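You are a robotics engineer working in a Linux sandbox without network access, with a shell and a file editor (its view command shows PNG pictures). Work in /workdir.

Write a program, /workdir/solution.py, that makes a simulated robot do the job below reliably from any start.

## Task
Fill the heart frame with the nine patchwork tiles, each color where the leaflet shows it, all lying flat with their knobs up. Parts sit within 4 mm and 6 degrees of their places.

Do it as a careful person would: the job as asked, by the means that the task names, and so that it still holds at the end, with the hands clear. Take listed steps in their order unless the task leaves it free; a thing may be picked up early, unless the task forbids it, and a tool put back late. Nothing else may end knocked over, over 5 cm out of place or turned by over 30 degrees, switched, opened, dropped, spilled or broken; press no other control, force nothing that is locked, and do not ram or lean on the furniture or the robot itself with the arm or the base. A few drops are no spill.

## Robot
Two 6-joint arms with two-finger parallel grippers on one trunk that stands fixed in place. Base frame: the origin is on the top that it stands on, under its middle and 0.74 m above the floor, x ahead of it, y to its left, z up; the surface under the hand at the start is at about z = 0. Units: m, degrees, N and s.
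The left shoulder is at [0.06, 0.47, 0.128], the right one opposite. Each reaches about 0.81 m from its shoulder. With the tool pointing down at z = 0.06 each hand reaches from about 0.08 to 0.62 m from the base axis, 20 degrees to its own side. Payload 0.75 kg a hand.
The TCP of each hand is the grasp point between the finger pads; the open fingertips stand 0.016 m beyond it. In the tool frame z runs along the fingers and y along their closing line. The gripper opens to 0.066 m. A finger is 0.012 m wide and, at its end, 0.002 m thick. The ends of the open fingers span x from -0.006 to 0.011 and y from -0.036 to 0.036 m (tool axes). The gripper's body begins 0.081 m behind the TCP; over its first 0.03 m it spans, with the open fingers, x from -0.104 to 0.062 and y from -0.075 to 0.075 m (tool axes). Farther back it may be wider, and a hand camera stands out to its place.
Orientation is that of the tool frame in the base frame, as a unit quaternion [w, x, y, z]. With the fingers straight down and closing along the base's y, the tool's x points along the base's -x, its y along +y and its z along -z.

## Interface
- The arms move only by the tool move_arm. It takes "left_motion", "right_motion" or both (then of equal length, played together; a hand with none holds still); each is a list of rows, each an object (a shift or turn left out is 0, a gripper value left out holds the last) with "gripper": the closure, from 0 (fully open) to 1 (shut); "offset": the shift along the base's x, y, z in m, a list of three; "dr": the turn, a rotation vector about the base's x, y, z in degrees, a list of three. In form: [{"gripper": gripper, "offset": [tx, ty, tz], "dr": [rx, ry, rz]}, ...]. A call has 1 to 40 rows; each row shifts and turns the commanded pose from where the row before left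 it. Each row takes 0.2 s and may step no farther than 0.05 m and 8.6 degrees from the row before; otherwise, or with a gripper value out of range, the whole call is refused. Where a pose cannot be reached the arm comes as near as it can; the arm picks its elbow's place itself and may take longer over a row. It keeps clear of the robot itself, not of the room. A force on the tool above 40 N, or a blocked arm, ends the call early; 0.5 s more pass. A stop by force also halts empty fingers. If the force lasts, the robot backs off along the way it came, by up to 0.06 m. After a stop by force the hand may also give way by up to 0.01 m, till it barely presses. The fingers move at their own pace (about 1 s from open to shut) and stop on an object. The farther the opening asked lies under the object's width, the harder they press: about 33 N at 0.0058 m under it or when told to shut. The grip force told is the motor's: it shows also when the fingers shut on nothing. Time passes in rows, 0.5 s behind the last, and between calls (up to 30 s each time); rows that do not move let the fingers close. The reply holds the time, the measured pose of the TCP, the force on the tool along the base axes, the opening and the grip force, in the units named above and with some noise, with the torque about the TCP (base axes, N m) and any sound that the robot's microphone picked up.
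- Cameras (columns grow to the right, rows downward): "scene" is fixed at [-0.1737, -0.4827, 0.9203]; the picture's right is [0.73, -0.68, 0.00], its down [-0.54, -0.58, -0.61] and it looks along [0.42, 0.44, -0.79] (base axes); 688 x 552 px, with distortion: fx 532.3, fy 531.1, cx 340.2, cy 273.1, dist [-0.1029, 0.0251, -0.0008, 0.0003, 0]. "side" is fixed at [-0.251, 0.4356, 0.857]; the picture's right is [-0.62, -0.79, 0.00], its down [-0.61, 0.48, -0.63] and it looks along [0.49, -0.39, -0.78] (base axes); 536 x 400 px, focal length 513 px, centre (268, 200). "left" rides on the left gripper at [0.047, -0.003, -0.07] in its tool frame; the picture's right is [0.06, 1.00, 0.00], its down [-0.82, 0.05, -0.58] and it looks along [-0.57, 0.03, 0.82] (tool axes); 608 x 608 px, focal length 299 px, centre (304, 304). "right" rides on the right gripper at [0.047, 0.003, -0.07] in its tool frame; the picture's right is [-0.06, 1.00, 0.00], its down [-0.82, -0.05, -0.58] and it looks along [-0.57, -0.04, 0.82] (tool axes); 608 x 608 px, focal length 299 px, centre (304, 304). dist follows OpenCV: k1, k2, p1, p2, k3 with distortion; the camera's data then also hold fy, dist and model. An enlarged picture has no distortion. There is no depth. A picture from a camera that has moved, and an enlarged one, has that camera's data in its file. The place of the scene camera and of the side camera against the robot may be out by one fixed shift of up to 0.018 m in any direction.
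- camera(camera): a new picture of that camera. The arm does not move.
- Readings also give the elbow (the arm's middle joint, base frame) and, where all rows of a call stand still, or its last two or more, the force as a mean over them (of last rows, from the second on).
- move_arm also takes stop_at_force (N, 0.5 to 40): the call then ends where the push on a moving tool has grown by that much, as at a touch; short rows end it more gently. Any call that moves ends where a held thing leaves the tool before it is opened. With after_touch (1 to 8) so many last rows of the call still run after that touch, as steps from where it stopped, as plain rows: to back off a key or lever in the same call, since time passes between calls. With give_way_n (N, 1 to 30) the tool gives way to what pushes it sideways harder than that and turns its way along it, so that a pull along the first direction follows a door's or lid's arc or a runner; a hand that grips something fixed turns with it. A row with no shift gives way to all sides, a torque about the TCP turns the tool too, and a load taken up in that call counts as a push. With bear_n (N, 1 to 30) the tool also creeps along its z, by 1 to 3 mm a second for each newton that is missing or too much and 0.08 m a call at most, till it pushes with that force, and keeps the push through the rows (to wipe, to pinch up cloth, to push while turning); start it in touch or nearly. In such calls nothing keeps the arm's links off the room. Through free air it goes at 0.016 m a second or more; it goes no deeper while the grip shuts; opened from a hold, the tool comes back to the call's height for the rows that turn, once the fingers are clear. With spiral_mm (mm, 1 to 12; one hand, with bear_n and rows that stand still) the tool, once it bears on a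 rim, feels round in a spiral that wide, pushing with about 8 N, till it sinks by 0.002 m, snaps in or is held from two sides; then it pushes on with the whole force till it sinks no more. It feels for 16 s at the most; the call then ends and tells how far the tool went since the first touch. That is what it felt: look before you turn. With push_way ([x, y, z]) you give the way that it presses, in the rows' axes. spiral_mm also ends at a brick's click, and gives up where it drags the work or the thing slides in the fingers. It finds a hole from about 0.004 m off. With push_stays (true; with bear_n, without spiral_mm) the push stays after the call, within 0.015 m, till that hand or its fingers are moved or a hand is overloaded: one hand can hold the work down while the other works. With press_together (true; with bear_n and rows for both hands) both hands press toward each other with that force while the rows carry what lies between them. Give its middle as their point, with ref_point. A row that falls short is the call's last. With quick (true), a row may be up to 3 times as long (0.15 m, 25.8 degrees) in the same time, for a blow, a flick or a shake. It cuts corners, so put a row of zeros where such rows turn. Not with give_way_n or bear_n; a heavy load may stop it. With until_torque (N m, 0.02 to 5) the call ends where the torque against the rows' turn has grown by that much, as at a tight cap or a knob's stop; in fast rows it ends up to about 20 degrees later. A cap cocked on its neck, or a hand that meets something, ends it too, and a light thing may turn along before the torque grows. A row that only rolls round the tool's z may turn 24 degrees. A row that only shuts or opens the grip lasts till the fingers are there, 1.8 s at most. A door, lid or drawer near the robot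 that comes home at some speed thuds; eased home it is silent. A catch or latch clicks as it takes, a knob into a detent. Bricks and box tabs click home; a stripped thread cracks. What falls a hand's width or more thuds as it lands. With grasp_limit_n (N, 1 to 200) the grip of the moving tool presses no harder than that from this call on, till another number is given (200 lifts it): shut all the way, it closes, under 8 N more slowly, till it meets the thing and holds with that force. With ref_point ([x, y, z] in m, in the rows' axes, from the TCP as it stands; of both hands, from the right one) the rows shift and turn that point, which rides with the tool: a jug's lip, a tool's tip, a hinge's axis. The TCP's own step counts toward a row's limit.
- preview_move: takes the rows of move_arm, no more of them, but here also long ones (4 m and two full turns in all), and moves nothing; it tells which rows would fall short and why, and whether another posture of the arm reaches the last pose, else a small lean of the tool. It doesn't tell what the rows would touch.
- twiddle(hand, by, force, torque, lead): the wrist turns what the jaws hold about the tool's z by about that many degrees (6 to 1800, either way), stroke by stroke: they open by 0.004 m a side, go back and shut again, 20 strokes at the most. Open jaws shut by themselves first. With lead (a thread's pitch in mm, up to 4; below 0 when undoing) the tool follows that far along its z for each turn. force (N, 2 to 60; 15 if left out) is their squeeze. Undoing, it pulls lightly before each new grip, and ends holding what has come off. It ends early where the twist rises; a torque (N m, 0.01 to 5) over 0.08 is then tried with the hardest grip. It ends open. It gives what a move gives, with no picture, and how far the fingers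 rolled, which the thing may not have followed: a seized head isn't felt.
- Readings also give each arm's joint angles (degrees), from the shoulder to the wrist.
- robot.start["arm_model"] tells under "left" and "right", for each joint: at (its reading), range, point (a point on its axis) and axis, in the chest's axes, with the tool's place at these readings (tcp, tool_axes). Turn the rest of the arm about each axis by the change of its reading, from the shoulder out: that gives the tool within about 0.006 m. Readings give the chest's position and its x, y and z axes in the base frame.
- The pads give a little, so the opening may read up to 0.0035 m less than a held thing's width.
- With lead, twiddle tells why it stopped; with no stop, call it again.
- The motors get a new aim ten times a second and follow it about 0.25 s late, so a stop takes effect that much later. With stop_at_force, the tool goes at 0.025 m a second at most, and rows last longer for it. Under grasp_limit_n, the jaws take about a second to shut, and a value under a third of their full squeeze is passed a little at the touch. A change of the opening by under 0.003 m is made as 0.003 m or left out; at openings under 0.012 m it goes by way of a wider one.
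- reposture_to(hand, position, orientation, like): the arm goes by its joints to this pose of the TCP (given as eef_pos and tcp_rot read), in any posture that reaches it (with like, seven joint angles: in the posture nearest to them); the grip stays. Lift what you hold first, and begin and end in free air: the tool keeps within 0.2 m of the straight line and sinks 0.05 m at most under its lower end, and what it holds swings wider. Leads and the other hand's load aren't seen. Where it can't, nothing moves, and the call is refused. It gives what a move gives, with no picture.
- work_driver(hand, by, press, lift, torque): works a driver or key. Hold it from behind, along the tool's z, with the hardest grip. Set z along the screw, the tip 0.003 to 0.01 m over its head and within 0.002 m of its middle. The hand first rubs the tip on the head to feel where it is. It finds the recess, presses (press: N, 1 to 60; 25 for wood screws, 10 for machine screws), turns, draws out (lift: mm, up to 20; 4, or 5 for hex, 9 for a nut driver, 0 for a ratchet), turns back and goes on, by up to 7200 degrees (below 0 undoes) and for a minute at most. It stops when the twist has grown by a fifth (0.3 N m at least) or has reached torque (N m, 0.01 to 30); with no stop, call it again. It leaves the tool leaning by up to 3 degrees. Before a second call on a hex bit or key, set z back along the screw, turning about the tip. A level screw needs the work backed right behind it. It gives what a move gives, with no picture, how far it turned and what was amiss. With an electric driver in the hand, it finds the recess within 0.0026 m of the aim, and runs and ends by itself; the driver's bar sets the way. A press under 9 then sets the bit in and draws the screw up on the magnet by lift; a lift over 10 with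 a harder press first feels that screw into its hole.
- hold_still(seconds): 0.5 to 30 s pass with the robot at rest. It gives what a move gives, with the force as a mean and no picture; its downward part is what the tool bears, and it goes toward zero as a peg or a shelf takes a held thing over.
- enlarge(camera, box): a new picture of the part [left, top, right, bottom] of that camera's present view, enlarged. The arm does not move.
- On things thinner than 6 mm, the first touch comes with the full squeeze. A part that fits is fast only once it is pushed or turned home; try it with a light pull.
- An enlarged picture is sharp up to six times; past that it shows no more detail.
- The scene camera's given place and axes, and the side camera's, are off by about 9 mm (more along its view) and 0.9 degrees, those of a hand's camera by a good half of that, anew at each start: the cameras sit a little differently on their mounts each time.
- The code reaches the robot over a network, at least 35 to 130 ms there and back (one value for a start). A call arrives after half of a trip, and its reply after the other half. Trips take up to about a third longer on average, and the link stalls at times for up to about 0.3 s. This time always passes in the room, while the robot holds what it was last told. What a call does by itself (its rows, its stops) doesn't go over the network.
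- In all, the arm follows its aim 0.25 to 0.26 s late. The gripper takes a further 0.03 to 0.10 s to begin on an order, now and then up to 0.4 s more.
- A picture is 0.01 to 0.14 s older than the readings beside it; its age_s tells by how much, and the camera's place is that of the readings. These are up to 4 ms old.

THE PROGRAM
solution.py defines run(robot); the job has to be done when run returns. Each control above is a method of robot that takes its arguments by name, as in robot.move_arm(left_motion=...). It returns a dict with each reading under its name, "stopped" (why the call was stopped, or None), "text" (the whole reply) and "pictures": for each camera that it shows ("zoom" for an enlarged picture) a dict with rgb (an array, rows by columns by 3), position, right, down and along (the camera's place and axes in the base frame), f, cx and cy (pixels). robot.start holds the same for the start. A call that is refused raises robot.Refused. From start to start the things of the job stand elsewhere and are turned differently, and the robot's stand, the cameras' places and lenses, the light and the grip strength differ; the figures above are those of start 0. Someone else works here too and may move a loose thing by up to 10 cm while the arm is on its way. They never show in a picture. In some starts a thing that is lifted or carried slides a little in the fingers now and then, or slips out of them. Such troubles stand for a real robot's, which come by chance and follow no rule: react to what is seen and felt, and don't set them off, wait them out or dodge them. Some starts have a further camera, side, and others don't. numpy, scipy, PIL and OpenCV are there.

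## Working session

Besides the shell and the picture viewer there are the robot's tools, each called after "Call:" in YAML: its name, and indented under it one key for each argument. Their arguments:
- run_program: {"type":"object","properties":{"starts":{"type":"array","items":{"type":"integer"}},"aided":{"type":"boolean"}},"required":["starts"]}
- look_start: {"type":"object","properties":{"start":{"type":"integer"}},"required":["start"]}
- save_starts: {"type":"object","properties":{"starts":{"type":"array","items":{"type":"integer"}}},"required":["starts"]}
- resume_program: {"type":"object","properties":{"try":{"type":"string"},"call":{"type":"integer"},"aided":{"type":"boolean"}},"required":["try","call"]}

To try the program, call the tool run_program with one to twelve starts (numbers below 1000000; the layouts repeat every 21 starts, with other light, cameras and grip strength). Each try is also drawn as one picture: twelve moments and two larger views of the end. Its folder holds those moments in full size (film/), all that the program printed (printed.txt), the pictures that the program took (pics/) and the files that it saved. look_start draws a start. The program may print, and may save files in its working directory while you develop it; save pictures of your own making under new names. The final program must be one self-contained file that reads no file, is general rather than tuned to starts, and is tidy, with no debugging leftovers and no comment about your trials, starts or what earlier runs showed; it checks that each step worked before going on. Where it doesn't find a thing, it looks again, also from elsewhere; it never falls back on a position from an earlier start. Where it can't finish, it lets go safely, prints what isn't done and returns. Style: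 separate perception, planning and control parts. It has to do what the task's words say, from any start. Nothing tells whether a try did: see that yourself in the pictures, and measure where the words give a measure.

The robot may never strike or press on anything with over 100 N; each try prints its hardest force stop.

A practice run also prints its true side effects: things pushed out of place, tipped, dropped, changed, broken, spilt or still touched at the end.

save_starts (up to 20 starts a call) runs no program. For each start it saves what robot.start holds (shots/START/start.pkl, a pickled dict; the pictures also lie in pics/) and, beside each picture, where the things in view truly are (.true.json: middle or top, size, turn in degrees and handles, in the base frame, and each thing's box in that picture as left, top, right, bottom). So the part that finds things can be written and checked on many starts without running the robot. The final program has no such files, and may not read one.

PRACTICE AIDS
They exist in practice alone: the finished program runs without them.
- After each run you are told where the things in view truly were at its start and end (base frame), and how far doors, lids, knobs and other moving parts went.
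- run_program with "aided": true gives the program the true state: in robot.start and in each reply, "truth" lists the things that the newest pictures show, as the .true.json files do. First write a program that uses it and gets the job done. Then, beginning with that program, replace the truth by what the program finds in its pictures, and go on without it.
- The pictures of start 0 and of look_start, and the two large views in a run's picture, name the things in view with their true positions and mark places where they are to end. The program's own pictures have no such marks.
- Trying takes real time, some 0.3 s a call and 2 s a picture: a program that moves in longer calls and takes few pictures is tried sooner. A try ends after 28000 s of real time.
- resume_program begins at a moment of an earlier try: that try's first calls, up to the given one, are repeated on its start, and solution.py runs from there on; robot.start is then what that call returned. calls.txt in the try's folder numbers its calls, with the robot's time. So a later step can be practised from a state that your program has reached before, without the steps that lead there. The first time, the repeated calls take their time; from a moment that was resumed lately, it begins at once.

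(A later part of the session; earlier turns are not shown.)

```bash
cd /workdir && ls && cat build.sh && wc -l src/*.py && cat src/f_job.py
```

```text
__pycache__
bak
build.sh
dev
pics
runs
shots
solution.py
src
start0
tmp
#!/bin/bash
# ./build.sh final | ./build.sh [extra dev files]
cd /workdir
if [ "$1" = final ]; then cat src/*.py | grep -v '#DEV' > solution.py; else cat src/*.py "$@" dev/rec.py > solution.py; fi
python -m py_compile solution.py && wc -l solution.py
  321 src/a_base.py
  533 src/b_vision.py
  258 src/c_eyes.py
  273 src/d_plan.py
  107 src/e_arm.py
  393 src/f_job.py
 1885 total


# ======================================================================================
# Control 2: the job, step by step
# ======================================================================================

LOOKOUTS = [(0.33, -0.29), (0.31, -0.01), (0.33, 0.29), (0.17, 0.24), (0.17, -0.24),
            (0.24, 0.01), (0.48, 0.33), (0.48, -0.33), (0.13, -0.1), (0.13, 0.1),
            (0.42, -0.12), (0.42, 0.12), (0.36, -0.46), (0.36, 0.46), (0.56, -0.4), (0.56, 0.4)]
LEAFLET_VIEWS = [(0.30, -0.06, 0.24, 42), (0.30, 0.06, 0.24, 42), (0.26, -0.16, 0.28, 38),
                 (0.26, 0.16, 0.28, 38), (0.26, -0.08, 0.28, 30), (0.36, -0.12, 0.22, 50)]
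NUDGED = np.diag(spread(1.0, 0.02, 0.02, 1.0)**2)
LIES_FLAT = spread(100, 0.05, 0.05, 100)
HOVER = TILE_THICKNESS + 6 * MM
MOST_TRIES = 8
MOST_STEPS = 80


class Job:
    def __init__(self, robot):
        self.robot = robot
        self.belief = Belief(robot.start, {side: Linkage(robot.start, side) for side in SIDES})
        self.eyes = Eyes(self.belief)
        self.planner = Planner(self.belief, self.eyes.ground)
        self.arms = {side: Arm(robot, side, self.belief) for side in SIDES}
        self.parked = set()
        self.slots = {}
        self.tries = Counter()
        self.fumbles = 0
        self.taken_at = None
        self.disturbed = False

    # ---- moving and looking ----

    def park(self, side):
        if side not in self.parked:
            self.arms[side].travel(self.planner.route(side, self.planner.parked(side)))
            self.parked.add(side)

    def go(self, side, tool):
        self.park(OTHER_SIDE[side])
        self.parked.discard(side)
        self.arms[side].travel(self.planner.route(side, tool))

    def look(self, side, focus=(), box=None):
        data = (self.robot.enlarge(camera=side, box=box)["pictures"]["zoom"] if box
                else self.robot.camera(camera=side)["pictures"][side])
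        picture = self.eyes.accept(data, side, self.arms[side].opening)
        dbg_snap(self, side, focus) #DEV
        self.eyes.check(picture, focus)
        dbg_picture(self, picture) #DEV
        return picture

    def look_over(self, side, point, distance, roll, slant):
        """Looks at a point from above, also for all that is missing. None if the arm can't."""
        tool = self.planner.vantage(side, point, distance, roll, slant)
        if tool is None:
            return None
        self.go(side, tool)
        if self.arms[side].opening < FULL_OPENING - MM:
            self.arms[side].grip(FULL_OPENING)
        picture = self.look(side)
        self.eyes.discover(picture)
        self.eyes.map_ground(picture)
        return picture

    def search(self, names, variant=0):
        """Looks for missing things: where they were last, then from more and more places."""
        last = [self.eyes.last_places[name] for name in names
                if self.eyes.misses(name) and name in self.eyes.last_places]
        views = [*product(((0.33, 0), (0.26, 110), (0.2, -110)), last),
                 *product(((0.35, 0), (0.26, 80)), LOOKOUTS)]
        for (distance, roll), place in views:
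            if not any(map(self.eyes.misses, names)):
                break
            point = np.r_[place, BOARD_THICKNESS]
            side = self.planner.nearer_side(point)
            if self.belief.riders(side):
                side = OTHER_SIDE[side]
            waist = self.belief.linkages[side].angles(pose(point, FINGERS_DOWN))[0]
            self.look_over(side, point, distance, 0.6 * waist + (roll - 50 * (variant % 4)) * DEG,
                           25 * DEG * (variant % 2))
        return not any(map(self.eyes.misses, names))

    def survey(self):
        """Finds the frame, reads the leaflet and looks for the tiles."""
        if not self.search([FRAME], self.tries[None]):
            raise Setback("the frame can't be found")
        for x, y, z, lean in LEAFLET_VIEWS:
            side = self.planner.nearer_side(np.array([x, y, z]))
            self.go(side, pose((x, y, z), turn([0, -lean * DEG, 0]) @ FINGERS_DOWN))
            layout = self.eyes.read_leaflet(self.look(side))
            if layout:
                self.slots = dict(zip(layout, SLOTS))
                dbg('leaflet', layout, self.belief.pose(LEAFLET)[:3,3]*1e3) #DEV
                self.search([FRAME, *TILES])
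                return
        raise Setback("the leaflet can't be read")

    def watch(self, arm, tile):
        """Looks at a tile that is held over the frame, and at what lies under it."""
        confirmed = self.look(arm.side).confirmed
        if tile not in confirmed:
            raise Setback(f"the {tile} tile doesn't sit right in the fingers")
        if confirmed.isdisjoint([FRAME, *self.belief.riders(FRAME)]):
            self.eyes.lose(FRAME)
            raise Setback("the frame is not where it was")

    def expect_nudges(self):
        for tile in self.belief.riders(FRAME):
            self.belief.loosen(tile, NUDGED)
        self.belief.loosen(FRAME, NUDGED / 4)

    # ---- judging ----

    def rise_of(self, tile):
        """How far the tile's highest corner stands above that of a tile lying in the frame."""
        corners = apply(self.belief.pose(tile, FRAME), at_height(tile_shape(tile).corners, 0))
        return corners[:, 2].max() + POCKET_DEPTH - TILE_THICKNESS

    def is_seated(self, tile):
        return tile in self.belief.riders(FRAME) and self.rise_of(tile) < 4.5 * MM

    def is_home(self, tile):
        if not self.is_seated(tile):
            return False
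        errors = [inverse(target) @ self.belief.local[tile] for target in self.slots[tile].poses()]
        return any(np.hypot(*error[:2, 3]) < 3.3 * MM and abs(yaw_of(error)) < 4 * DEG for error in errors)

    def inspect(self, side, tiles, slant=0.0):
        """Looks closely at these tiles in the frame; returns those that it saw."""
        belief = self.belief
        middle = np.mean([HEART_MIDDLE, *(belief.local[tile][:3, 3] for tile in tiles)], axis=0)
        picture = self.look_over(side, apply(belief.pose(FRAME), middle), 0.23, None, slant)
        seen = [tile for tile in tiles if picture and belief.knows(tile)
                and tile in self.look(side, [tile], self.eyes.box_around(picture, tile)).confirmed]
        dbg('  rise', len(seen), np.array([self.rise_of(tile)*1e3 for tile in seen])) #DEV
        for tile in filter(self.is_seated, seen):
            belief.pin(tile, levelled(belief.local[tile], TILE_THICKNESS - POCKET_DEPTH), LIES_FLAT)
        dbg_state(self) #DEV
        return seen

    def inspect_all(self):
        """Looks at the heart aslant from both sides, which shows any edge that stands up."""
        seen = set()
        for side, slant in (("left", 35), ("right", 35), ("right", 0), ("left", 0)):
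            if not self.search([FRAME]):
                raise Setback("the frame can't be found")
            tiles = self.belief.riders(FRAME)
            if tiles and (slant or not seen.issuperset(tiles)):
                seen.update(self.inspect(side, tiles, slant * DEG))
        for tile in set(self.belief.riders(FRAME)) - seen:
            self.eyes.lose(tile)
        self.disturbed = False

    # ---- handling a tile ----

    def pick(self, tile, move):
        belief, arm = self.belief, self.arms[move.side]
        planned = belief.pose(tile)

        def above(height):
            return belief.pose(tile) @ shifted(move.grasp, height * UP)

        def miss():
            """Where the pads are from their aim, in the tile's axes."""
            return apply(belief.pose(arm.side, tile), PAD_MIDDLE) - GRIP_HEIGHT * UP

        def look_at_tile():
            picture = self.look(arm.side, [tile])
            if tile not in picture.confirmed:
                self.eyes.discover(picture)
                raise Setback(f"the {tile} tile is not where it was")

        self.go(arm.side, shifted(above(30 * MM), 50 * MM * UP))
        look_at_tile()
        if tilt_of(inverse(planned) @ belief.pose(tile)) > 8 * DEG:
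            raise Setback(f"the {tile} tile lies at another slant than it seemed")
        arm.grip(self.planner.opening_for(tile, above(0)))
        for _ in range(4):
            arm.arrive(above(30 * MM))
            look_at_tile()
            dbg('  pick hover', miss()*1e3) #DEV
            if np.hypot(*miss()[:2]) < 1.8 * MM:
                break
        for _ in range(3):
            if miss()[2] > 2 * MM:
                arm.shift(-belief.pose(tile)[:3, :3] @ miss())
        look_at_tile()
        dbg('  pick down', miss()*1e3) #DEV
        if np.hypot(*miss()[:2]) > 4 * MM or miss()[2] > 6 * MM:
            raise Setback(f"the fingers did not get round the {tile} tile's knob")
        arm.grip(0.0)
        dbg('  grip', arm.opening*1e3) #DEV
        if not KNOB_RADIUS < arm.opening < 2 * KNOB_RADIUS + 2 * MM:
            raise Setback(f"the fingers missed the {tile} tile's knob")
        if belief.carrier[tile] == FRAME:
            self.expect_nudges()
        belief.hand_over(tile, arm.side)
        belief.loosen(tile, np.diag(spread(1.5, 0.5, 2, 3)**2))
        self.fumbles, self.taken_at = 0, arm.tool
        arm.shift(30 * MM * UP)
        if tile not in self.look(arm.side).confirmed:
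            raise Setback(f"the {tile} tile did not come up as it should")
        dbg('  in hand', pose_motion(move.grasp @ belief.local[tile])*np.r_[[1e3]*3,[1/DEG]*3]) #DEV

    def tool_for(self, tile, place, within=None):
        """The tool pose that brings the held tile to a pose."""
        return self.belief.pose(within) @ place @ inverse(self.belief.local[tile])

    def let_go(self, arm, tile, carrier):
        self.belief.hand_over(tile, carrier)
        self.belief.loosen(tile, np.diag(spread(1, 2, 2.5, 1.5)**2))
        arm.grip(TIGHT_OPENING)
        arm.shift(45 * MM * UP)

    def put_down(self, arm, tile, place):
        self.go(arm.side, self.tool_for(tile, shifted(place, 60 * MM * UP)))
        self.look(arm.side)
        arm.arrive(self.tool_for(tile, shifted(place, 20 * MM * UP)))
        for _ in range(3):
            height = self.belief.pose(tile)[2, 3] - place[2, 3]
            if height > 2 * MM:
                arm.shift(-height * UP)
        dbg('  put down', self.belief.pose(tile)[:3,3]*1e3, np.array(arm.reply[arm.side+'_ft_force'])) #DEV
        self.let_go(arm, tile, None)

    def line_up(self, arm, tile, target):
        """Holds the tile just over its gap, so that it would go straight in."""
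        belief, planner = self.belief, self.planner
        for attempt in range(7):
            entry = planner.entry(tile, target)
            height = HOVER if arm.arrivals else 2 * HOVER
            arm.arrive(self.tool_for(tile, shifted(entry, height * UP), FRAME))
            self.watch(arm, tile)
            now = belief.pose(tile, FRAME)
            best, room = (min(planner.gaps(tile, place).values()) for place in (entry, levelled(now, 0)))
            dbg('  hover', pose_motion(inverse(entry)@now)*np.r_[[1e3]*3,[1/DEG]*3], 'room', room*1e3, 'of', best*1e3, np.array(arm.reply[arm.side+'_ft_force'])) #DEV
            if (room > min(best - (0.3 + 0.15 * attempt) * MM, 1.1 * MM) and tilt_of(now) < 1.5 * DEG
                    and np.hypot(*(now - entry)[:2, 3]) < 2 * MM and now[2, 3] < 1.6 * HOVER):
                break
        return entry

    def is_in(self, arm, tile):
        self.expect_nudges()
        self.watch(arm, tile)
        return self.rise_of(tile) < 5.5 * MM

    def lower(self, arm, tile, entry, radius):
        """Lets the tile down into its gap, feeling round if it catches; tells if it went in."""
        for _ in range(2):
            if self.rise_of(tile) > 3.5 * MM:
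                arm.shift(-self.rise_of(tile) * UP)
        goal = self.tool_for(tile, shifted(entry, MM * UP), FRAME)
        if self.is_in(arm, tile):
            dbg('  in?', pose_motion(inverse(entry)@self.belief.pose(tile, FRAME))*np.r_[[1e3]*3,[1/DEG]*3], 'rise', self.rise_of(tile)*1e3, np.array(arm.reply[arm.side+'_ft_force'])) #DEV
            return True
        dbg('  in?', pose_motion(inverse(entry)@self.belief.pose(tile, FRAME))*np.r_[[1e3]*3,[1/DEG]*3], 'rise', self.rise_of(tile)*1e3, np.array(arm.reply[arm.side+'_ft_force'])) #DEV
        arm.rub(goal, radius, 2 * DEG)
        return self.is_in(arm, tile)

    def settle(self, arm, tile, target):
        """Slides the tile up to its neighbours, to leave room for those still to come;
        tells if it is still down in the frame."""
        belief = self.belief
        snug = shifted(target, self.slots[tile].snug)
        goal = self.tool_for(tile, shifted(snug, 2 * MM * UP), FRAME)
        for _ in range(3):
            arm.rub(goal, 4.5 * MM, DEG)
            is_in = self.is_in(arm, tile)
            now = belief.pose(tile, FRAME)
            off, twist = (snug - now)[:3, 3], yaw_of(inverse(now) @ snug)
            dbg('  settle', -off*1e3, -twist/DEG, 'rise', self.rise_of(tile)*1e3, np.array(arm.reply[arm.side+'_ft_force'])) #DEV
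            if is_in and np.hypot(*off[:2]) < 1.1 * MM and abs(twist) < DEG and off[2] > -2.5 * MM:
                break
            goal = pose(goal[:3, 3] + belief.pose(FRAME)[:3, :3] @ off.clip(-3 * MM, 3 * MM),
                        turn(UP * twist) @ goal[:3, :3])
        return is_in

    def insert(self, arm, tile, target):
        self.go(arm.side, self.tool_for(tile, shifted(target, 55 * MM * UP), FRAME))
        for radius in (6 * MM, 8 * MM, 10 * MM):
            self.watch(arm, tile)
            entry = self.line_up(arm, tile, target)
            if self.lower(arm, tile, entry, radius) and self.settle(arm, tile, target):
                break
            arm.shift(35 * MM * UP)
        else:
            self.fumbles += 1
            raise Setback(f"the {tile} tile won't go into its gap")
        self.tries[tile] += 1
        self.let_go(arm, tile, FRAME)
        self.inspect(arm.side, [tile])

    # ---- choosing the next step ----

    def in_the_way(self, tile):
        other = self.planner.in_the_way(tile, self.slots[tile])
        return other if self.tries[other] < MOST_TRIES / 2 else None

    def next_tile(self):
        """A held tile first, then any that lies astray in the frame, then the leaflet's order."""
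        belief = self.belief
        for tile in belief.riders("left") + belief.riders("right"):
            return tile
        waiting = [tile for tile in self.slots if not self.is_home(tile) and self.tries[tile] < MOST_TRIES]
        astray = [tile for tile in waiting if tile in belief.riders(FRAME)]
        if astray:
            return max(astray, key=self.rise_of)
        return (self.in_the_way(waiting[0]) or waiting[0]) if waiting else None

    def plan(self, tile):
        set_aside = self.fumbles >= 2 or self.tries[tile] >= MOST_TRIES or (
            self.belief.carrier[tile] is not None and self.in_the_way(tile) is not None)
        return self.planner.next_move(tile, self.slots[tile], min(self.tries[tile], 4) / 2, set_aside)

    def advance(self, tile):
        """Does the next thing that brings a tile nearer its slot."""
        belief = self.belief
        arm = self.arms.get(belief.carrier.get(tile))
        if arm and self.fumbles >= 5:
            self.let_go(arm, tile, None)
        elif arm and self.fumbles >= 3:
            self.put_down(arm, tile, self.taken_at @ belief.local[tile])
        elif self.eyes.misses(FRAME) or self.eyes.misses(tile):
            if not self.search([FRAME, tile], self.tries[tile] // 2):
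                raise Setback(f"the frame or the {tile} tile can't be found")
        elif not arm and self.disturbed:
            self.inspect_all()
        elif not arm:
            self.fumbles = 0
            move = self.plan(tile)
            if move is None:
                self.eyes.lose(tile)
                raise Setback(f"no hand can bring the {tile} tile to its place")
            dbg('PICK', tile, move.side, move.cost, 'lean', np.arcsin(move.grasp[2,0])/DEG, move.into_frame, belief.pose(tile)[:3,3]*1e3, tilt_of(belief.pose(tile))/DEG) #DEV
            self.pick(tile, move)
        else:
            move = self.plan(tile)
            if move is None:
                raise Setback(f"the hand can't bring the {tile} tile any farther")
            dbg(' CARRY', tile, move.cost, move.into_frame, move.target[:3,3]*1e3) #DEV
            (self.insert if move.into_frame else self.put_down)(arm, tile, move.target)

    def recover(self):
        """Gets the hands into a known state after a setback."""
        for side, arm in self.arms.items():
            for tile in self.belief.riders(side):
                self.fumbles += 1
                self.disturbed |= self.eyes.beyond_frame(arm.tool) < 0.1
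                arm.grip(0.0)
                if arm.opening < KNOB_RADIUS / 2:
                    self.eyes.lose(tile)
            if not self.belief.riders(side) and arm.opening < TIGHT_OPENING - 3 * MM:
                arm.grip(TIGHT_OPENING)

    def work(self):
        for _ in range(MOST_STEPS):
            tile = self.next_tile()
            try:
                if tile:
                    self.advance(tile)
                elif self.tries[None] >= MOST_TRIES / 2:
                    return
                elif not self.slots:
                    self.survey()
                else:
                    self.inspect_all()
                    if not self.next_tile():
                        return
            except Setback as setback:
                print("Setback:", setback)
                self.tries[tile] += 1
                self.recover()

    def finish(self):
        """Sets down what is still held, takes the hands away and tells what is not done."""
        for side, arm in self.arms.items():
            for tile in self.belief.riders(side):
                with suppress(Setback):
                    self.put_down(arm, tile, self.taken_at @ self.belief.local[tile])
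                arm.grip(LOOSE_OPENING)
        for side in SIDES * 2:
            with suppress(Setback):
                self.park(side)
        undone = [tile for tile in TILES if tile not in self.slots or not self.is_home(tile)]
        print(f"Not in place: {', '.join(undone)}." if undone else "All nine tiles are in place.")


def run(robot):
    job = Job(robot)
    job.work()
    job.finish()
```

```bash
cd /workdir && cat src/c_eyes.py
```

```text
# ======================================================================================
# Perception 4: keeping the belief in step with the pictures
# ======================================================================================

MODELS = {FRAME: FrameModel(), **{tile: TileModel(tile_shape(tile)) for tile in TILES}}
PUSHED = np.diag(spread(5, 0.05, 0.05, 4)**2)
TIPPED = np.diag(spread(6, 2, 4, 6)**2)
SLID = np.diag(np.r_[np.array([2, 0.3, 2.5]) * MM, np.array([0.7, 6, 7]) * DEG]**2)


class Eyes:
    def __init__(self, belief):
        self.belief = belief
        self.balance = {}
        self.seated = set()
        self.ground = np.full(WORK_AREA.shape[:2], np.nan)
        self.frame_lost = True
        self.last_places = {}

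    def misses(self, name):
        return self.frame_lost if name == FRAME else not self.belief.knows(name)

    def lose(self, name):
        """Gives a thing up as lost. The frame stays in the belief, for the tiles in it."""
        self.last_places[name] = self.belief.pose(name)[:2, 3]
        if name == FRAME:
            self.frame_lost = True
        else:
            self.belief.forget(name)

    # ---- following known things ----

    def accept(self, data, side, opening):
        """Makes a picture ready for use; the fingers in it show how the camera is seated."""
        belief = self.belief
        picture = Picture(data, side, opening)
        belief.note_reading(side, picture.camera @ inverse(belief.seats[side]))
        if side not in self.seated and opening > FULL_OPENING - MM:
            view, change = belief.view(side, side)
            fit = fit_outline(picture, FingersModel(FULL_OPENING), view, belief.uncertainty(change))
            self.last=fit #DEV
            if fit.seen > 0.7 and fit.match > 0.9:
                belief.absorb(change, fit.information, fit.pull)
                self.seated.add(side)
        picture.cover_fingers(inverse(belief.seat(side)))
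        return picture

    def _hider(self, side, name):
        """A test for which points of a thing are hidden, or seen at too flat an angle."""
        belief = self.belief
        camera = belief.camera(side)
        others = {other: inverse(belief.pose(other)) @ camera
                  for other in [FRAME, *TILES] if other != name and belief.knows(other)}

        leeway = 6 * MM if belief.carrier[name] in SIDES else MM

        def hidden(view, points):
            result = unit(inverse(view)[:3, 3] - points)[:, 2] < np.sin(26 * DEG)
            if name in TILES:
                beside = np.linalg.norm(points[:, :2], axis=1) > KNOB_RADIUS + MM
                result |= beside & pierces(KNOB, 0, KNOB_HEIGHT, points, inverse(view)[:3, 3])
            raised = points + leeway * UP * (points[:, 2:] >= 0)
            for other, into in others.items():
                local, eye = apply(into @ view, raised), into[:3, 3]
                if other == FRAME:
                    result |= behind_rim(local, eye)
                elif np.linalg.norm(local, axis=1).min() < 0.2 or belief.carrier[other] == side:
                    result |= pierces(tile_shape(other), -TILE_THICKNESS, 0, local, eye)
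                    result |= pierces(KNOB, 0, KNOB_HEIGHT, local, eye)
            return result

        return hidden

    def track(self, picture, name, least_seen, least_match, jumps=()):
        """Refines a known thing's pose; jumps are the covariances of ever larger sudden shifts
        that it may have had. True if it is there, False if not, None if too little shows."""
        view, change = self.belief.view(picture.side, name)
        still, hidden = self.belief.uncertainty(change), self._hider(picture.side, name)
        fit, jumped = fit_outline(picture, MODELS[name], view, still, hidden), np.zeros((6, 6))
        fit.motion=None if fit.pull is None else picture.motion; ratio=0 #DEV
        for jump in jumps:
            free = fit_outline(picture, MODELS[name], view, still + jump, hidden)
            free.motion=None if free.pull is None else picture.motion; ratio=max(ratio,free.support/max(fit.support,0.01)) #DEV
            if free.support > 1.08 * fit.support:
                fit, jumped = free, jump
        self.last=fit; fit.ratio=ratio; fit.jumped=jumped.any(); fit.maha=0 if fit.pull is None else np.sqrt(fit.motion@np.linalg.solve(still,fit.motion)); picture.__dict__.setdefault('fits',[]).append((name,fit,view)); fit.ok=None #DEV
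        if fit.seen < least_seen:
            return None
        fit.ok=False #DEV
        if name == RIM_COLOUR and self.beyond_frame(self.belief.pose(name)) < 0:
            least_match *= 0.75
        if fit.match < least_match or not self._colour_agrees(picture.side, name, fit.colour):
            return False
        self.belief.loosen(name, jumped)
        self.belief.absorb(change, fit.information, fit.pull)
        picture.confirmed.add(name)
        fit.ok=True #DEV
        return True

    def _colour_agrees(self, side, name, colour):
        return (name == FRAME or side not in self.balance
                or colour_misfit(balanced(colour, self.balance[side]), name) < 5)

    def check(self, picture, focus):
        """Checks on the held tile, the frame and the lying tiles. The frame and the tiles in
        focus may have been pushed a little; if they are not there, they are lost."""
        belief = self.belief
        for tile in belief.riders(picture.side):
            about_pads = adjoint(inverse(belief.local[tile]) @ pose(PAD_MIDDLE))
            slid = about_pads @ SLID @ about_pads.T
            self.track(picture, tile, 0.15, 0.75, (slid, 6 * slid))
        if (not self.frame_lost and self.track(picture, FRAME, 0.06, 0.75) is False
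                and self.track(picture, FRAME, 0.25, 0.85, (PUSHED,)) is False):
            self.lose(FRAME)
        for tile in belief.riders(None) + ([] if self.frame_lost else belief.riders(FRAME)):
            if tile not in focus:
                self.track(picture, tile, 0.3 if belief.carrier[tile] else 0.6, 0.85)
            elif self.track(picture, tile, 0.45, 0.8, (PUSHED, TIPPED)) is False:
                self.lose(tile)

    def box_around(self, picture, tile):
        """A square part of the picture with the tile and its surroundings."""
        view = self.belief.view(picture.side, tile)[0]
        corners = picture.project(apply(view, at_height(tile_shape(tile).corners, 0)))
        half = min(0.5 * np.ptp(corners, axis=0).max() + 35, picture.size.min() / 2)
        middle = np.clip((corners.min(0) + corners.max(0)) / 2, half, picture.size - half)
        return [int(value) for value in (*(middle - half), *(middle + half))]

    # ---- finding missing things ----

    def top_view(self, picture, height, slant=50 * DEG):
        """The picture as seen from above, sorted by colour; None before the board was seen."""
        top = TopView(picture, self.belief.camera(picture.side), height, slant)
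        if picture.side not in self.balance:
            board = top.board_colour()
            if board is None:
                return None
            self.balance[picture.side] = BOARD_COLOUR / board
        top.classify(self.balance[picture.side])
        if not self.frame_lost:
            into = inverse(self.belief.pose(FRAME))
            points, eye = apply(into, top.points), (into @ self.belief.camera(picture.side))[:3, 3]
            at_rim = points + (eye - points) * points[..., 2:] / (points[..., 2:] - eye[2])
            top.shares[RIM_COLOUR][rim_distance(at_rim) < MM] *= 0.4
        return top

    def map_ground(self, picture):
        """Notes the height of the bare board and the bare table where the picture shows them."""
        top = self.top_view(picture, BOARD_THICKNESS)
        if top:
            for colour, height in (("board", BOARD_THICKNESS), ("wood", 0.0)):
                self.ground[top.crop][top.valid & (top.shares[colour] > 0.6)] = height

    def _suppose(self, picture, name, guess, deviation):
        """Enters a thing at a guessed pose, tied to the line of sight that it was seen on."""
        self.belief.introduce(name, guess, deviation)
        view, change = self.belief.view(picture.side, name)
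        sight = unit(inverse(view)[:3, 3])
        information = np.zeros((6, 6))
        information[:3, :3] = (np.eye(3) - np.outer(sight, sight)) / (3 * MM)**2
        information[5, 5] = (deviation[5] / 2)**-2
        self.belief.absorb(change, information, np.zeros(6))

    def _confirm(self, picture, name, guess, deviation, least_seen):
        """Believes a thing to be at a guessed pose if its whole outline fits there."""
        before = self.belief.snapshot()
        self._suppose(picture, name, guess, deviation)
        if (self.track(picture, name, least_seen, 0.88)
                and (name == FRAME or self._is_whole_tile(picture, name))):
            return True
        self.belief.restore(before)
        picture.confirmed.discard(name)
        return False

    def _is_whole_tile(self, picture, tile):
        """Whether the tile's colour fills the fitted outline and ends there, and whether
        there is a knob on it that belongs to no other tile."""
        belief, shape = self.belief, tile_shape(tile)
        view, place = belief.view(picture.side, tile)[0], belief.pose(tile)

        def coloured(points, *colours):
            rgb = picture.colours(picture.project(apply(view, points)))
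            shares = colour_shares(balanced(rgb, self.balance[picture.side]))
            return sum(shares.get(colour, 0) for colour in colours) > 0.4

        face = MODELS[tile].face
        shown = picture.shows(picture.project(apply(view, face))) & ~self._hider(picture.side, tile)(view, face)
        filled = (coloured(face, tile, TWINS.get(tile)) & shown).sum() / max(shown.sum(), 1)
        beyond = at_height(shape.edge + 3 * MM * shape.edge_normals, 0)
        spilt = (coloured(beyond, tile, TWINS.get(tile))
                 & coloured(beyond - TILE_THICKNESS * UP, tile, TWINS.get(tile)))
        if belief.knows(FRAME):
            spilt &= rim_distance(apply(belief.pose(tile, FRAME), beyond)) > 2 * MM
        knob = coloured(at_height(KNOB.corners / 2, KNOB_HEIGHT), *KNOB_COLOURS).mean()
        alone = all(np.linalg.norm((belief.pose(other) - place)[:3, 3]) > 2 * KNOB_RADIUS
                    for other in TILES if other != tile and belief.knows(other))
        self.whole=(filled,spilt.mean(),knob); self.__dict__.setdefault('wholes',[]).append((tile,self.whole,self.last.match,self.last.maha,self.belief.pose(tile))) #DEV
        return filled > 0.75 and spilt.mean() < (0.15 if tile in TWINS else 0.35) and knob > 0.6 and alone

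    def find_frame(self, picture):
        top = self.top_view(picture, BOARD_THICKNESS + FRAME_HEIGHT)
        guesses = top.candidates("brown", rim_distance, 2 * LOBE + RIM_OUTER,
                                 np.arange(0, 360, 5) * DEG, 0.3) if top else []
        return any(self._confirm(picture, FRAME, guess, spread(40, 2, 1, 9), 0.5) for guess in guesses)

    def find_tiles(self, picture, height):
        """Searches the picture for the missing tiles, with their faces at about that height."""
        missing = [tile for tile in TILES if self.misses(tile)]
        top = self.top_view(picture, height) if missing else None
        for tile in missing if top else []:
            shape = tile_shape(tile)
            angles = np.arange(0, 360 / SYMMETRY.get(TILES[tile], 1), 7.5) * DEG
            guesses = filter(self._has_support, top.candidates(tile, shape.distance, shape.radius, angles, 0.5))
            found = any(self._confirm(picture, tile, guess, spread(40, 5, tilt, 16), 0.8)
                        for guess in guesses for tilt in (7, 22))
            if found: dbg('found', tile, self.belief.pose(tile)[:3,3]*1e3, tilt_of(self.belief.pose(tile))/DEG) #DEV
            if found and self.beyond_frame(self.belief.pose(tile)) < 0:
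                self.belief.hand_over(tile, FRAME)

    def beyond_frame(self, place):
        if self.frame_lost:
            return np.inf
        return heart_distance(apply(inverse(self.belief.pose(FRAME)), place[:3, 3])) - RIM_OUTER

    def _has_support(self, guess):
        """A tile lies low outside the frame, and high only on it or against it."""
        beyond = self.beyond_frame(guess)
        return beyond < 15 * MM if guess[2, 3] > FRAME_HEIGHT else beyond > 0

    def discover(self, picture):
        """Searches the picture for all that is missing."""
        if self.frame_lost and self.find_frame(picture):
            dbg('found frame', self.belief.pose(FRAME)[:3,3]*1e3) #DEV
            self.frame_lost = False
            self.check(picture, self.belief.riders(FRAME))
        self.find_tiles(picture, BOARD_THICKNESS + TILE_THICKNESS)
        if FRAME in picture.confirmed:
            self.find_tiles(picture, BOARD_THICKNESS + FRAME_HEIGHT + 4 * MM)
            self.find_tiles(picture, BOARD_THICKNESS + FRAME_HEIGHT + KNOB_HEIGHT)

    def read_leaflet(self, picture):
        """Finds the leaflet by its foot and returns the tile for each slot, or None."""
        def foot(points):
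            beside = np.maximum(-points[..., 0], np.abs(points[..., 1]) - LEAFLET_WIDTH / 2)
            return np.where(points[..., 0] > 12 * MM, np.inf, beside)

        top = self.top_view(picture, 0, slant=68 * DEG)
        guesses = top.candidates("white", foot, LEAFLET_WIDTH / 2,
                                 np.arange(-45, 45, 1.5) * DEG, 0.5) if top else []
        for guess in guesses:
            view = inverse(self.belief.camera(picture.side)) @ guess
            layout = read_colours(picture, view, self.balance[picture.side])
            if layout:
                self._suppose(picture, LEAFLET, guess, spread(40, 1, 1, 5))
                return layout
        return None
```

```bash
cd /workdir && cat src/a_base.py src/e_arm.py
```

```text
"""Fill the heart frame with the nine patchwork tiles as the leaflet shows them."""
from collections import Counter
from contextlib import suppress
from itertools import product

import cv2
import numpy as np
from scipy.ndimage import maximum_filter1d, uniform_filter1d
from scipy.optimize import minimize
from scipy.spatial.transform import Rotation

MM = 0.001
DEG = np.pi / 180
SIDES = ("left", "right")
OTHER_SIDE = {"left": "right", "right": "left"}
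UP = np.array([0.0, 0.0, 1.0])
FINGERS_DOWN = np.diag([-1.0, 1.0, -1.0])


# ======================================================================================
# Geometry: poses are 4 x 4 matrices, small motions are (shift, turn) six-vectors
# ======================================================================================

def turn(vector):
    return cv2.Rodrigues(np.asarray(vector, float).reshape(3, 1))[0]


def turn_vector(matrix):
    return Rotation.from_matrix(matrix).as_rotvec()


def pose(place=(0, 0, 0), axes=None):
    result = np.eye(4)
    result[:3, 3] = place
    if axes is not None:
        result[:3, :3] = axes
    return result


def flat_pose(x, y, z, yaw):
    return pose((x, y, z), turn(UP * yaw))


def motion_pose(motion):
    return pose(motion[:3], turn(motion[3:]))


def pose_motion(p):
    return np.r_[p[:3, 3], turn_vector(p[:3, :3])]


def inverse(p):
    return pose(-p[:3, :3].T @ p[:3, 3], p[:3, :3].T)


def apply(p, points):
    return points @ p[:3, :3].T + p[:3, 3]


def shifted(p, shift):
    return pose(p[:3, 3] + shift, p[:3, :3])


def blend(a, b, share):
    swing = turn_vector(b[:3, :3] @ a[:3, :3].T)
    return pose(a[:3, 3] + share * (b[:3, 3] - a[:3, 3]), turn(swing * share) @ a[:3, :3])


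def adjoint(p):
    """Turns a small motion given in the axes of p into one given in the outer axes."""
    result = np.zeros((6, 6))
    result[:3, :3] = result[3:, 3:] = p[:3, :3]
    result[:3, 3:] = np.cross(p[:3, 3], p[:3, :3].T).T
    return result


def yaw_of(p):
    return np.arctan2(p[1, 0] - p[0, 1], p[0, 0] + p[1, 1])


def tilt_of(p):
    return np.arccos(np.clip(p[2, 2], -1, 1))


def levelled(p, z):
    return flat_pose(p[0, 3], p[1, 3], z, yaw_of(p))


def unit(vectors):
    return vectors / np.maximum(np.linalg.norm(vectors, axis=-1, keepdims=True), 1e-12)


def at_height(points, z):
    return np.c_[points, np.full(len(points), float(z))]


def spread(across, height, tilt, yaw):
    """Standard deviations of a pose, from millimetres and degrees."""
    return np.array([across * MM, across * MM, height * MM, tilt * DEG, tilt * DEG, yaw * DEG])


# ======================================================================================
# The kit: a heart made of a square and two half discs, cut into nine pieces.
# Frame axes: origin in the middle of the square at the height of the rim, x and y
# along the square's sides, away from the heart's tip.
# ======================================================================================

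LOBE = 70 * MM
TILE_INSET = 0.5 * MM
TILE_CORNER = 1.0 * MM
TILE_THICKNESS = 8 * MM
KNOB_RADIUS = 8 * MM
KNOB_SHOULDER = 16.7 * MM
KNOB_HEIGHT = 21 * MM
RIM_INNER = 0.5 * MM
RIM_OUTER = 15.5 * MM
POCKET_DEPTH = 8.5 * MM
FRAME_WALL = 26 * MM
FRAME_HEIGHT = 29 * MM
BOARD_THICKNESS = 9 * MM
LOBE_CENTRES = np.array([[LOBE, 0.0], [0.0, LOBE]])
LEAFLET_WIDTH = 420 * MM
LEAFLET_LENGTH = 310 * MM
LEAFLET_SLOPE = np.array([np.cos(60 * DEG), 0.0, np.sin(60 * DEG)])
HEART_MIDDLE = np.array([7 * MM, 7 * MM, 0.0])


def sector(angle):
    arc = np.linspace(0, angle, round(angle / 3) + 1) * DEG
    return np.vstack([[0, 0], np.c_[np.cos(arc), np.sin(arc)]])


def grid_points(half, step):
    ticks = np.arange(-round(half / step), round(half / step) + 1) * step
    return np.stack(np.meshgrid(ticks, ticks, indexing="ij"), axis=-1)


class Shape:
    """A convex outline about its centroid, where the knob stands."""

    def __init__(self, corners, inset=TILE_INSET):
        following = np.roll(corners, -1, axis=0)
        cross = corners[:, 0] * following[:, 1] - corners[:, 1] * following[:, 0]
        self.centroid = (corners + following).T @ cross / (3 * cross.sum())
        along = unit(following - corners)
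        self.normals = np.c_[along[:, 1], -along[:, 0]]
        before = np.roll(self.normals, 1, axis=0)
        mitre = (before + self.normals) / (1 + (before * self.normals).sum(1))[:, None]
        self.corners = corners - self.centroid - inset * mitre
        self.core = self.corners - TILE_CORNER * mitre
        self.offsets = (self.corners * self.normals).sum(1)
        self.radius = np.linalg.norm(self.corners, axis=1).max()
        self.edge, self.edge_normals = self._edge_samples()
        grid = grid_points(self.radius, 3 * MM).reshape(-1, 2)
        clear_of_knob = np.linalg.norm(grid, axis=1) > KNOB_RADIUS + 3 * MM
        self.face = grid[(self.distance(grid) < -2.5 * MM) & clear_of_knob]

    def _edge_samples(self):
        points, normals = [], []
        for a, b, normal in zip(self.core, np.roll(self.core, -1, axis=0), self.normals):
            count = max(1, round(np.linalg.norm(b - a) / (2.4 * MM)))
            for share in (np.arange(count) + 0.5) / count:
                points.append(a + share * (b - a) + TILE_CORNER * normal)
                normals.append(normal)
        return np.array(points), np.array(normals)

    def distance(self, points):
        """Signed distance from the outline, negative inside."""
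        return (points[..., :2] @ self.normals.T - self.offsets).max(-1)


SHAPES = {name: Shape(np.array(corners, float) * LOBE) for name, corners in {
    "square": [(0, 0), (1, 0), (1, 1), (0, 1)],
    "trapezoid": [(0, -1), (1, -1), (1, 1), (0, 0)],
    "slanted": [(-1, 0), (0, 0), (1, 1), (0, 1)],
    "triangle": [(0, 0), (1, 1), (0, 1)],
    "quarter": sector(90),
    "wedge": sector(45),
}.items()}
SYMMETRY = {"square": 4, "slanted": 2}
KNOB = Shape(sector(360)[1:-1:6] * KNOB_RADIUS, inset=0)

# Each tile by its colour: its shape.
TILES = {"scarlet": "square", "white": "trapezoid", "teal": "slanted", "brown": "triangle",
         "pink": "quarter", "cream": "quarter", "red": "quarter",
         "purple": "wedge", "green": "wedge"}


class Slot:
    """A piece's place in the frame, and the small shift from it that spares the most room."""

    def __init__(self, kind, origin, yaw, snug):
        self.kind = kind
        corner = flat_pose(origin[0] * LOBE, origin[1] * LOBE, TILE_THICKNESS - POCKET_DEPTH,
                           yaw * DEG)
        self.pose = corner @ pose(np.r_[SHAPES[kind].centroid, 0])
        self.snug = np.r_[snug, 0] * MM

    def poses(self):
        """The poses in which the tile fills the slot."""
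        count = SYMMETRY.get(self.kind, 1)
        return [self.pose @ flat_pose(0, 0, 0, 2 * np.pi * k / count) for k in range(count)]


# In the order of the leaflet's steps: the middle, the quarters, the wedges.
SLOTS = [Slot("square", (-1, -1), 0, (-0.8, -0.8)),
         Slot("trapezoid", (0, 0), 0, (-1.2, -0.8)),
         Slot("slanted", (0, 0), 0, (-1.0, -1.2)),
         Slot("triangle", (-1, 0), 0, (-0.8, -1.3)),
         Slot("quarter", (0, 1), 90, (-0.7, -0.4)),
         Slot("quarter", (0, 1), 0, (0.2, -0.4)),
         Slot("quarter", (1, 0), 0, (-0.8, 0.8)),
         Slot("wedge", (1, 0), -90, (-1.4, -0.6)),
         Slot("wedge", (1, 0), -45, (-0.6, 0.2))]


def tile_shape(tile):
    return SHAPES[TILES[tile]]


def heart_distance(points):
    """Signed distance from the heart's outline, negative inside."""
    x, y = points[..., 0], points[..., 1]

    def half(along, across):
        beyond = np.stack([-along - LOBE, np.abs(across) - LOBE])
        box = np.linalg.norm(np.maximum(beyond, 0), axis=0) + np.minimum(beyond.max(0), 0)
        return np.where(along > LOBE, np.hypot(along - LOBE, across) - LOBE, box)

    return np.minimum(half(x, y), half(y, x))


def rim_distance(points):
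    """Signed distance from the frame's rim as seen from above, negative on it."""
    return np.abs(heart_distance(points) - RIM_OUTER / 2) - RIM_OUTER / 2


def heart_outline(step=3 * MM):
    """Points along the heart's outline and its outward normals there."""
    run = np.arange(-LOBE + step, LOBE, step)
    arc = np.arange(-90 * DEG, 76 * DEG, step / LOBE)
    radial = np.c_[np.cos(arc), np.sin(arc)]
    points = np.vstack([np.c_[run, np.full(len(run), -LOBE)], LOBE_CENTRES[0] + LOBE * radial])
    normals = np.vstack([np.tile([0.0, -1.0], (len(run), 1)), radial])
    return np.vstack([points, points[:, ::-1]]), np.vstack([normals, normals[:, ::-1]])


HEART, HEART_NORMALS = heart_outline()


# ======================================================================================
# The robot's build
# ======================================================================================

STRAIGHTEST_ELBOW = 20 * DEG
PAD_MIDDLE = np.array([1, 0, 8.5]) * MM
FULL_OPENING = 66 * MM
# A finger's outline as its camera sees it, in tool axes, y counted from the pad.
FINGER_OUTLINE = np.array([[-27.3, 6.6, -50], [-3.94, -0.1, 16], [6, -0.1, 16], [6, 1.67, 16],
                           [13.3, 18, -20], [16.4, 24.8, -35], [21, 42, -37],
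                           [-27.3, 90, -50], [-120, 150, -50], [-120, -33, -50]]) * MM


class Linkage:
    """An arm's kinematics. Angles: waist, shoulder, elbow, forearm roll, wrist, tool roll."""

    def __init__(self, start, side):
        model = start["arm_model"][side]
        chest = pose(start["chest position"], np.array(start["chest axes"]).T)
        points = apply(chest, np.array(model["point"] + [model["tcp"]]))
        self.shoulder = points[1]
        self.lengths = np.linalg.norm(np.diff(points[[1, 3, 5, 7]], axis=0), axis=1)
        moving = [0, 1, 3, 4, 5, 6]
        now = self.angles(pose(points[7], chest[:3, :3] @ np.array(model["tool_axes"]).T))
        self.zeros = (now - np.array(model["at"])[moving] * DEG) * [0, 1, 1, 0, 1, 0]
        self.limits = np.array(model["range"])[moving] * DEG + self.zeros[:, None]
        self.limits[2, 0] = STRAIGHTEST_ELBOW

    def angles(self, tool):
        """Joint angles for one tool pose or many; beyond reach the elbow comes out straight."""
        upper, fore, hand = self.lengths
        x, y, z = (tool[..., :3, 3] - hand * tool[..., :3, 2] - self.shoulder).T
        waist = np.arctan2(y, x)
        bend = (x**2 + y**2 + z**2 - upper**2 - fore**2) / (2 * upper * fore)
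        elbow = np.arccos(np.clip(bend, -1, 1))
        shoulder = (np.arctan2(np.hypot(x, y), z)
                    - np.arctan2(fore * np.sin(elbow), upper + fore * np.cos(elbow)))
        forearm = Rotation.from_euler("ZY", np.stack([waist, shoulder + elbow], axis=-1))
        rest = forearm.inv().as_matrix() @ tool[..., :3, :3]
        return np.stack([waist, shoulder, elbow, np.arctan2(rest[..., 1, 2], rest[..., 0, 2]),
                         np.arccos(np.clip(rest[..., 2, 2], -1, 1)),
                         np.arctan2(rest[..., 2, 1], -rest[..., 2, 0])], axis=-1)

    def chain(self, angles):
        """The tool's pose, and a point on and the direction of each joint's axis."""
        upper, fore, hand = self.lengths
        link = pose(self.shoulder)
        points, axes = [], []
        for angle, axis, length in zip(angles, (2, 1, 1, 2, 1, 2), (0, upper, fore, 0, hand, 0)):
            points.append(link[:3, 3])
            axes.append(link[:3, axis])
            swing = turn(np.eye(3)[axis] * angle)
            link = link @ pose(swing[:, 2] * length, swing)
        return link, np.array(points), np.array(axes)

    def tool(self, angles):
        return self.chain(angles)[0]

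    def leeway(self, angles):
        """How far each joint is from the end of its range."""
        return np.minimum(angles - self.limits[:, 0], self.limits[:, 1] - angles)

    def overhang(self, angles):
        """How far the upper arm stands out sideways beyond its shoulder."""
        forward = self.lengths[0] * np.sin(angles[..., 1] - self.zeros[1])
        return forward * np.sin(angles[..., 0]) * np.sign(self.shoulder[1])


def read_tool(reply, side):
    w, x, y, z = reply[side + "_tcp_rot"]
    return pose(reply[side + "_eef_pos"], Rotation.from_quat([x, y, z, w]).as_matrix())


# ======================================================================================
# Control 1: moving one soft, sticky arm
# ======================================================================================

class Setback(Exception):
    """A step did not work as planned."""


class Arm:
    """Moves a tool to true poses. The joints stick, so a precise approach first shakes them
    free with a fading sway and then comes straight down; what lag remains is learnt."""

    SWAY = np.array([0.6, 1.7, -1.5, 0.7, 1.0, 0.8]) * DEG
    ROWS_PER_CALL = 40

    def __init__(self, robot, side, belief):
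        self.robot, self.side, self.belief = robot, side, belief
        self.linkage = belief.linkages[side]
        self.opening = robot.start[side + "_grip_width"]
        self.command = belief.read[side].copy()
        if np.linalg.norm(turn_vector(self.command[:3, :3] @ FINGERS_DOWN)) < 4 * DEG:
            self.command[:3, :3] = FINGERS_DOWN
        self.lag = np.zeros(6)
        self.arrivals = 0

    @property
    def tool(self):
        return self.belief.pose(self.side)

    def _angles(self, tool):
        """The joint angles that the arm reads when its tool has that true pose."""
        angles = self.linkage.angles(self.belief.reading_for(self.side, tool))
        if self.linkage.leeway(angles).min() < 0:
            raise Setback(f"a pose is beyond the {self.side} arm's reach")
        return angles

    def _present_lag(self):
        return self.linkage.angles(self.belief.read[self.side]) - self.linkage.angles(self.command)

    def _send(self, rows):
        try:
            reply = self.robot.move_arm(**{self.side + "_motion": rows})
        except self.robot.Refused as refusal:
            raise Setback(f"a move was refused: {refusal}") from refusal
        self.opening = reply[self.side + "_grip_width"]
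        self.reply = reply #DEV
        for side in SIDES:
            self.belief.note_reading(side, read_tool(reply, side))
        if reply["stopped"] or "short by" in reply["text"]:
            self.command = self.belief.read[self.side]
            raise Setback(reply["stopped"] or "a move fell short")

    def _play(self, path):
        """Runs through a list of joint angles and lets the arm come to rest."""
        poses = [self.command]
        for angles in path:
            last, goal = poses[-1], self.linkage.tool(angles)
            step = pose_motion(inverse(last) @ goal)
            count = int(max(np.linalg.norm(step[:3]) / 0.045, np.linalg.norm(step[3:]) / (8.4 * DEG))) + 1
            poses += [blend(last, goal, (k + 1) / count) for k in range(count)]
        poses += poses[-1:] * 2
        for first in range(0, len(poses) - 1, self.ROWS_PER_CALL):
            part = poses[first:first + self.ROWS_PER_CALL + 1]
            self._send([{"offset": (b[:3, 3] - a[:3, 3]).tolist(),
                         "dr": (turn_vector(b[:3, :3] @ a[:3, :3].T) / DEG).tolist()}
                        for a, b in zip(part, part[1:])])
            self.command = part[-1]

    def grip(self, opening):
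        """Sets the fingers; a stop halts them, so the order is then given again."""
        for _ in range(3):
            with suppress(Setback):
                self._send([{"gripper": 1 - opening / FULL_OPENING}, {}])
                return

    def travel(self, route):
        self.arrivals = 0
        path = self.linkage.angles(route) - self.lag
        path[:, 5] = path[:, 5].clip(*0.97 * self.linkage.limits[5])
        self._play(path)

    def arrive(self, goal):
        """Comes to a pose in free air from just above it, as exactly as the joints allow."""
        top, end = (self._angles(shifted(goal, height * UP)) - self.lag for height in (18 * MM, 0))
        sway = [top + self.SWAY * (1 - k / 15) * np.cos(k * np.pi / 2) for k in range(-1, 16)]
        self._play(sway + list(np.linspace(top, end, 4)[1:]))
        self.arrivals += 1
        self.lag += (self._present_lag() - self.lag) / min(self.arrivals, 2.5)

    def shift(self, offset):
        """Moves on from the present command, slowly, by an offset in the room's axes."""
        now = self.linkage.angles(self.command)
        end = self._angles(shifted(self.tool, offset)) - self._present_lag()
        self._play(np.linspace(now, end, int(np.linalg.norm(offset) / (6 * MM)) + 2)[1:])

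    def rub(self, goal, radius, twist):
        """Circles round a pose and closes in on it, so that a held thing feels its way there."""
        fades = np.r_[np.linspace(0.5, 1, 6), np.linspace(1, 0.25, 18), 0]
        path = []
        for k, fade in enumerate(fades):
            phase = k * np.pi / 3
            place = goal[:3, 3] + fade * radius * np.array([np.cos(phase), np.sin(phase), 0])
            axes = turn(UP * fade * twist * np.cos(1.5 * phase)) @ goal[:3, :3]
            path.append(self._angles(pose(place, axes)) - self.lag)
        self._play(path)
```

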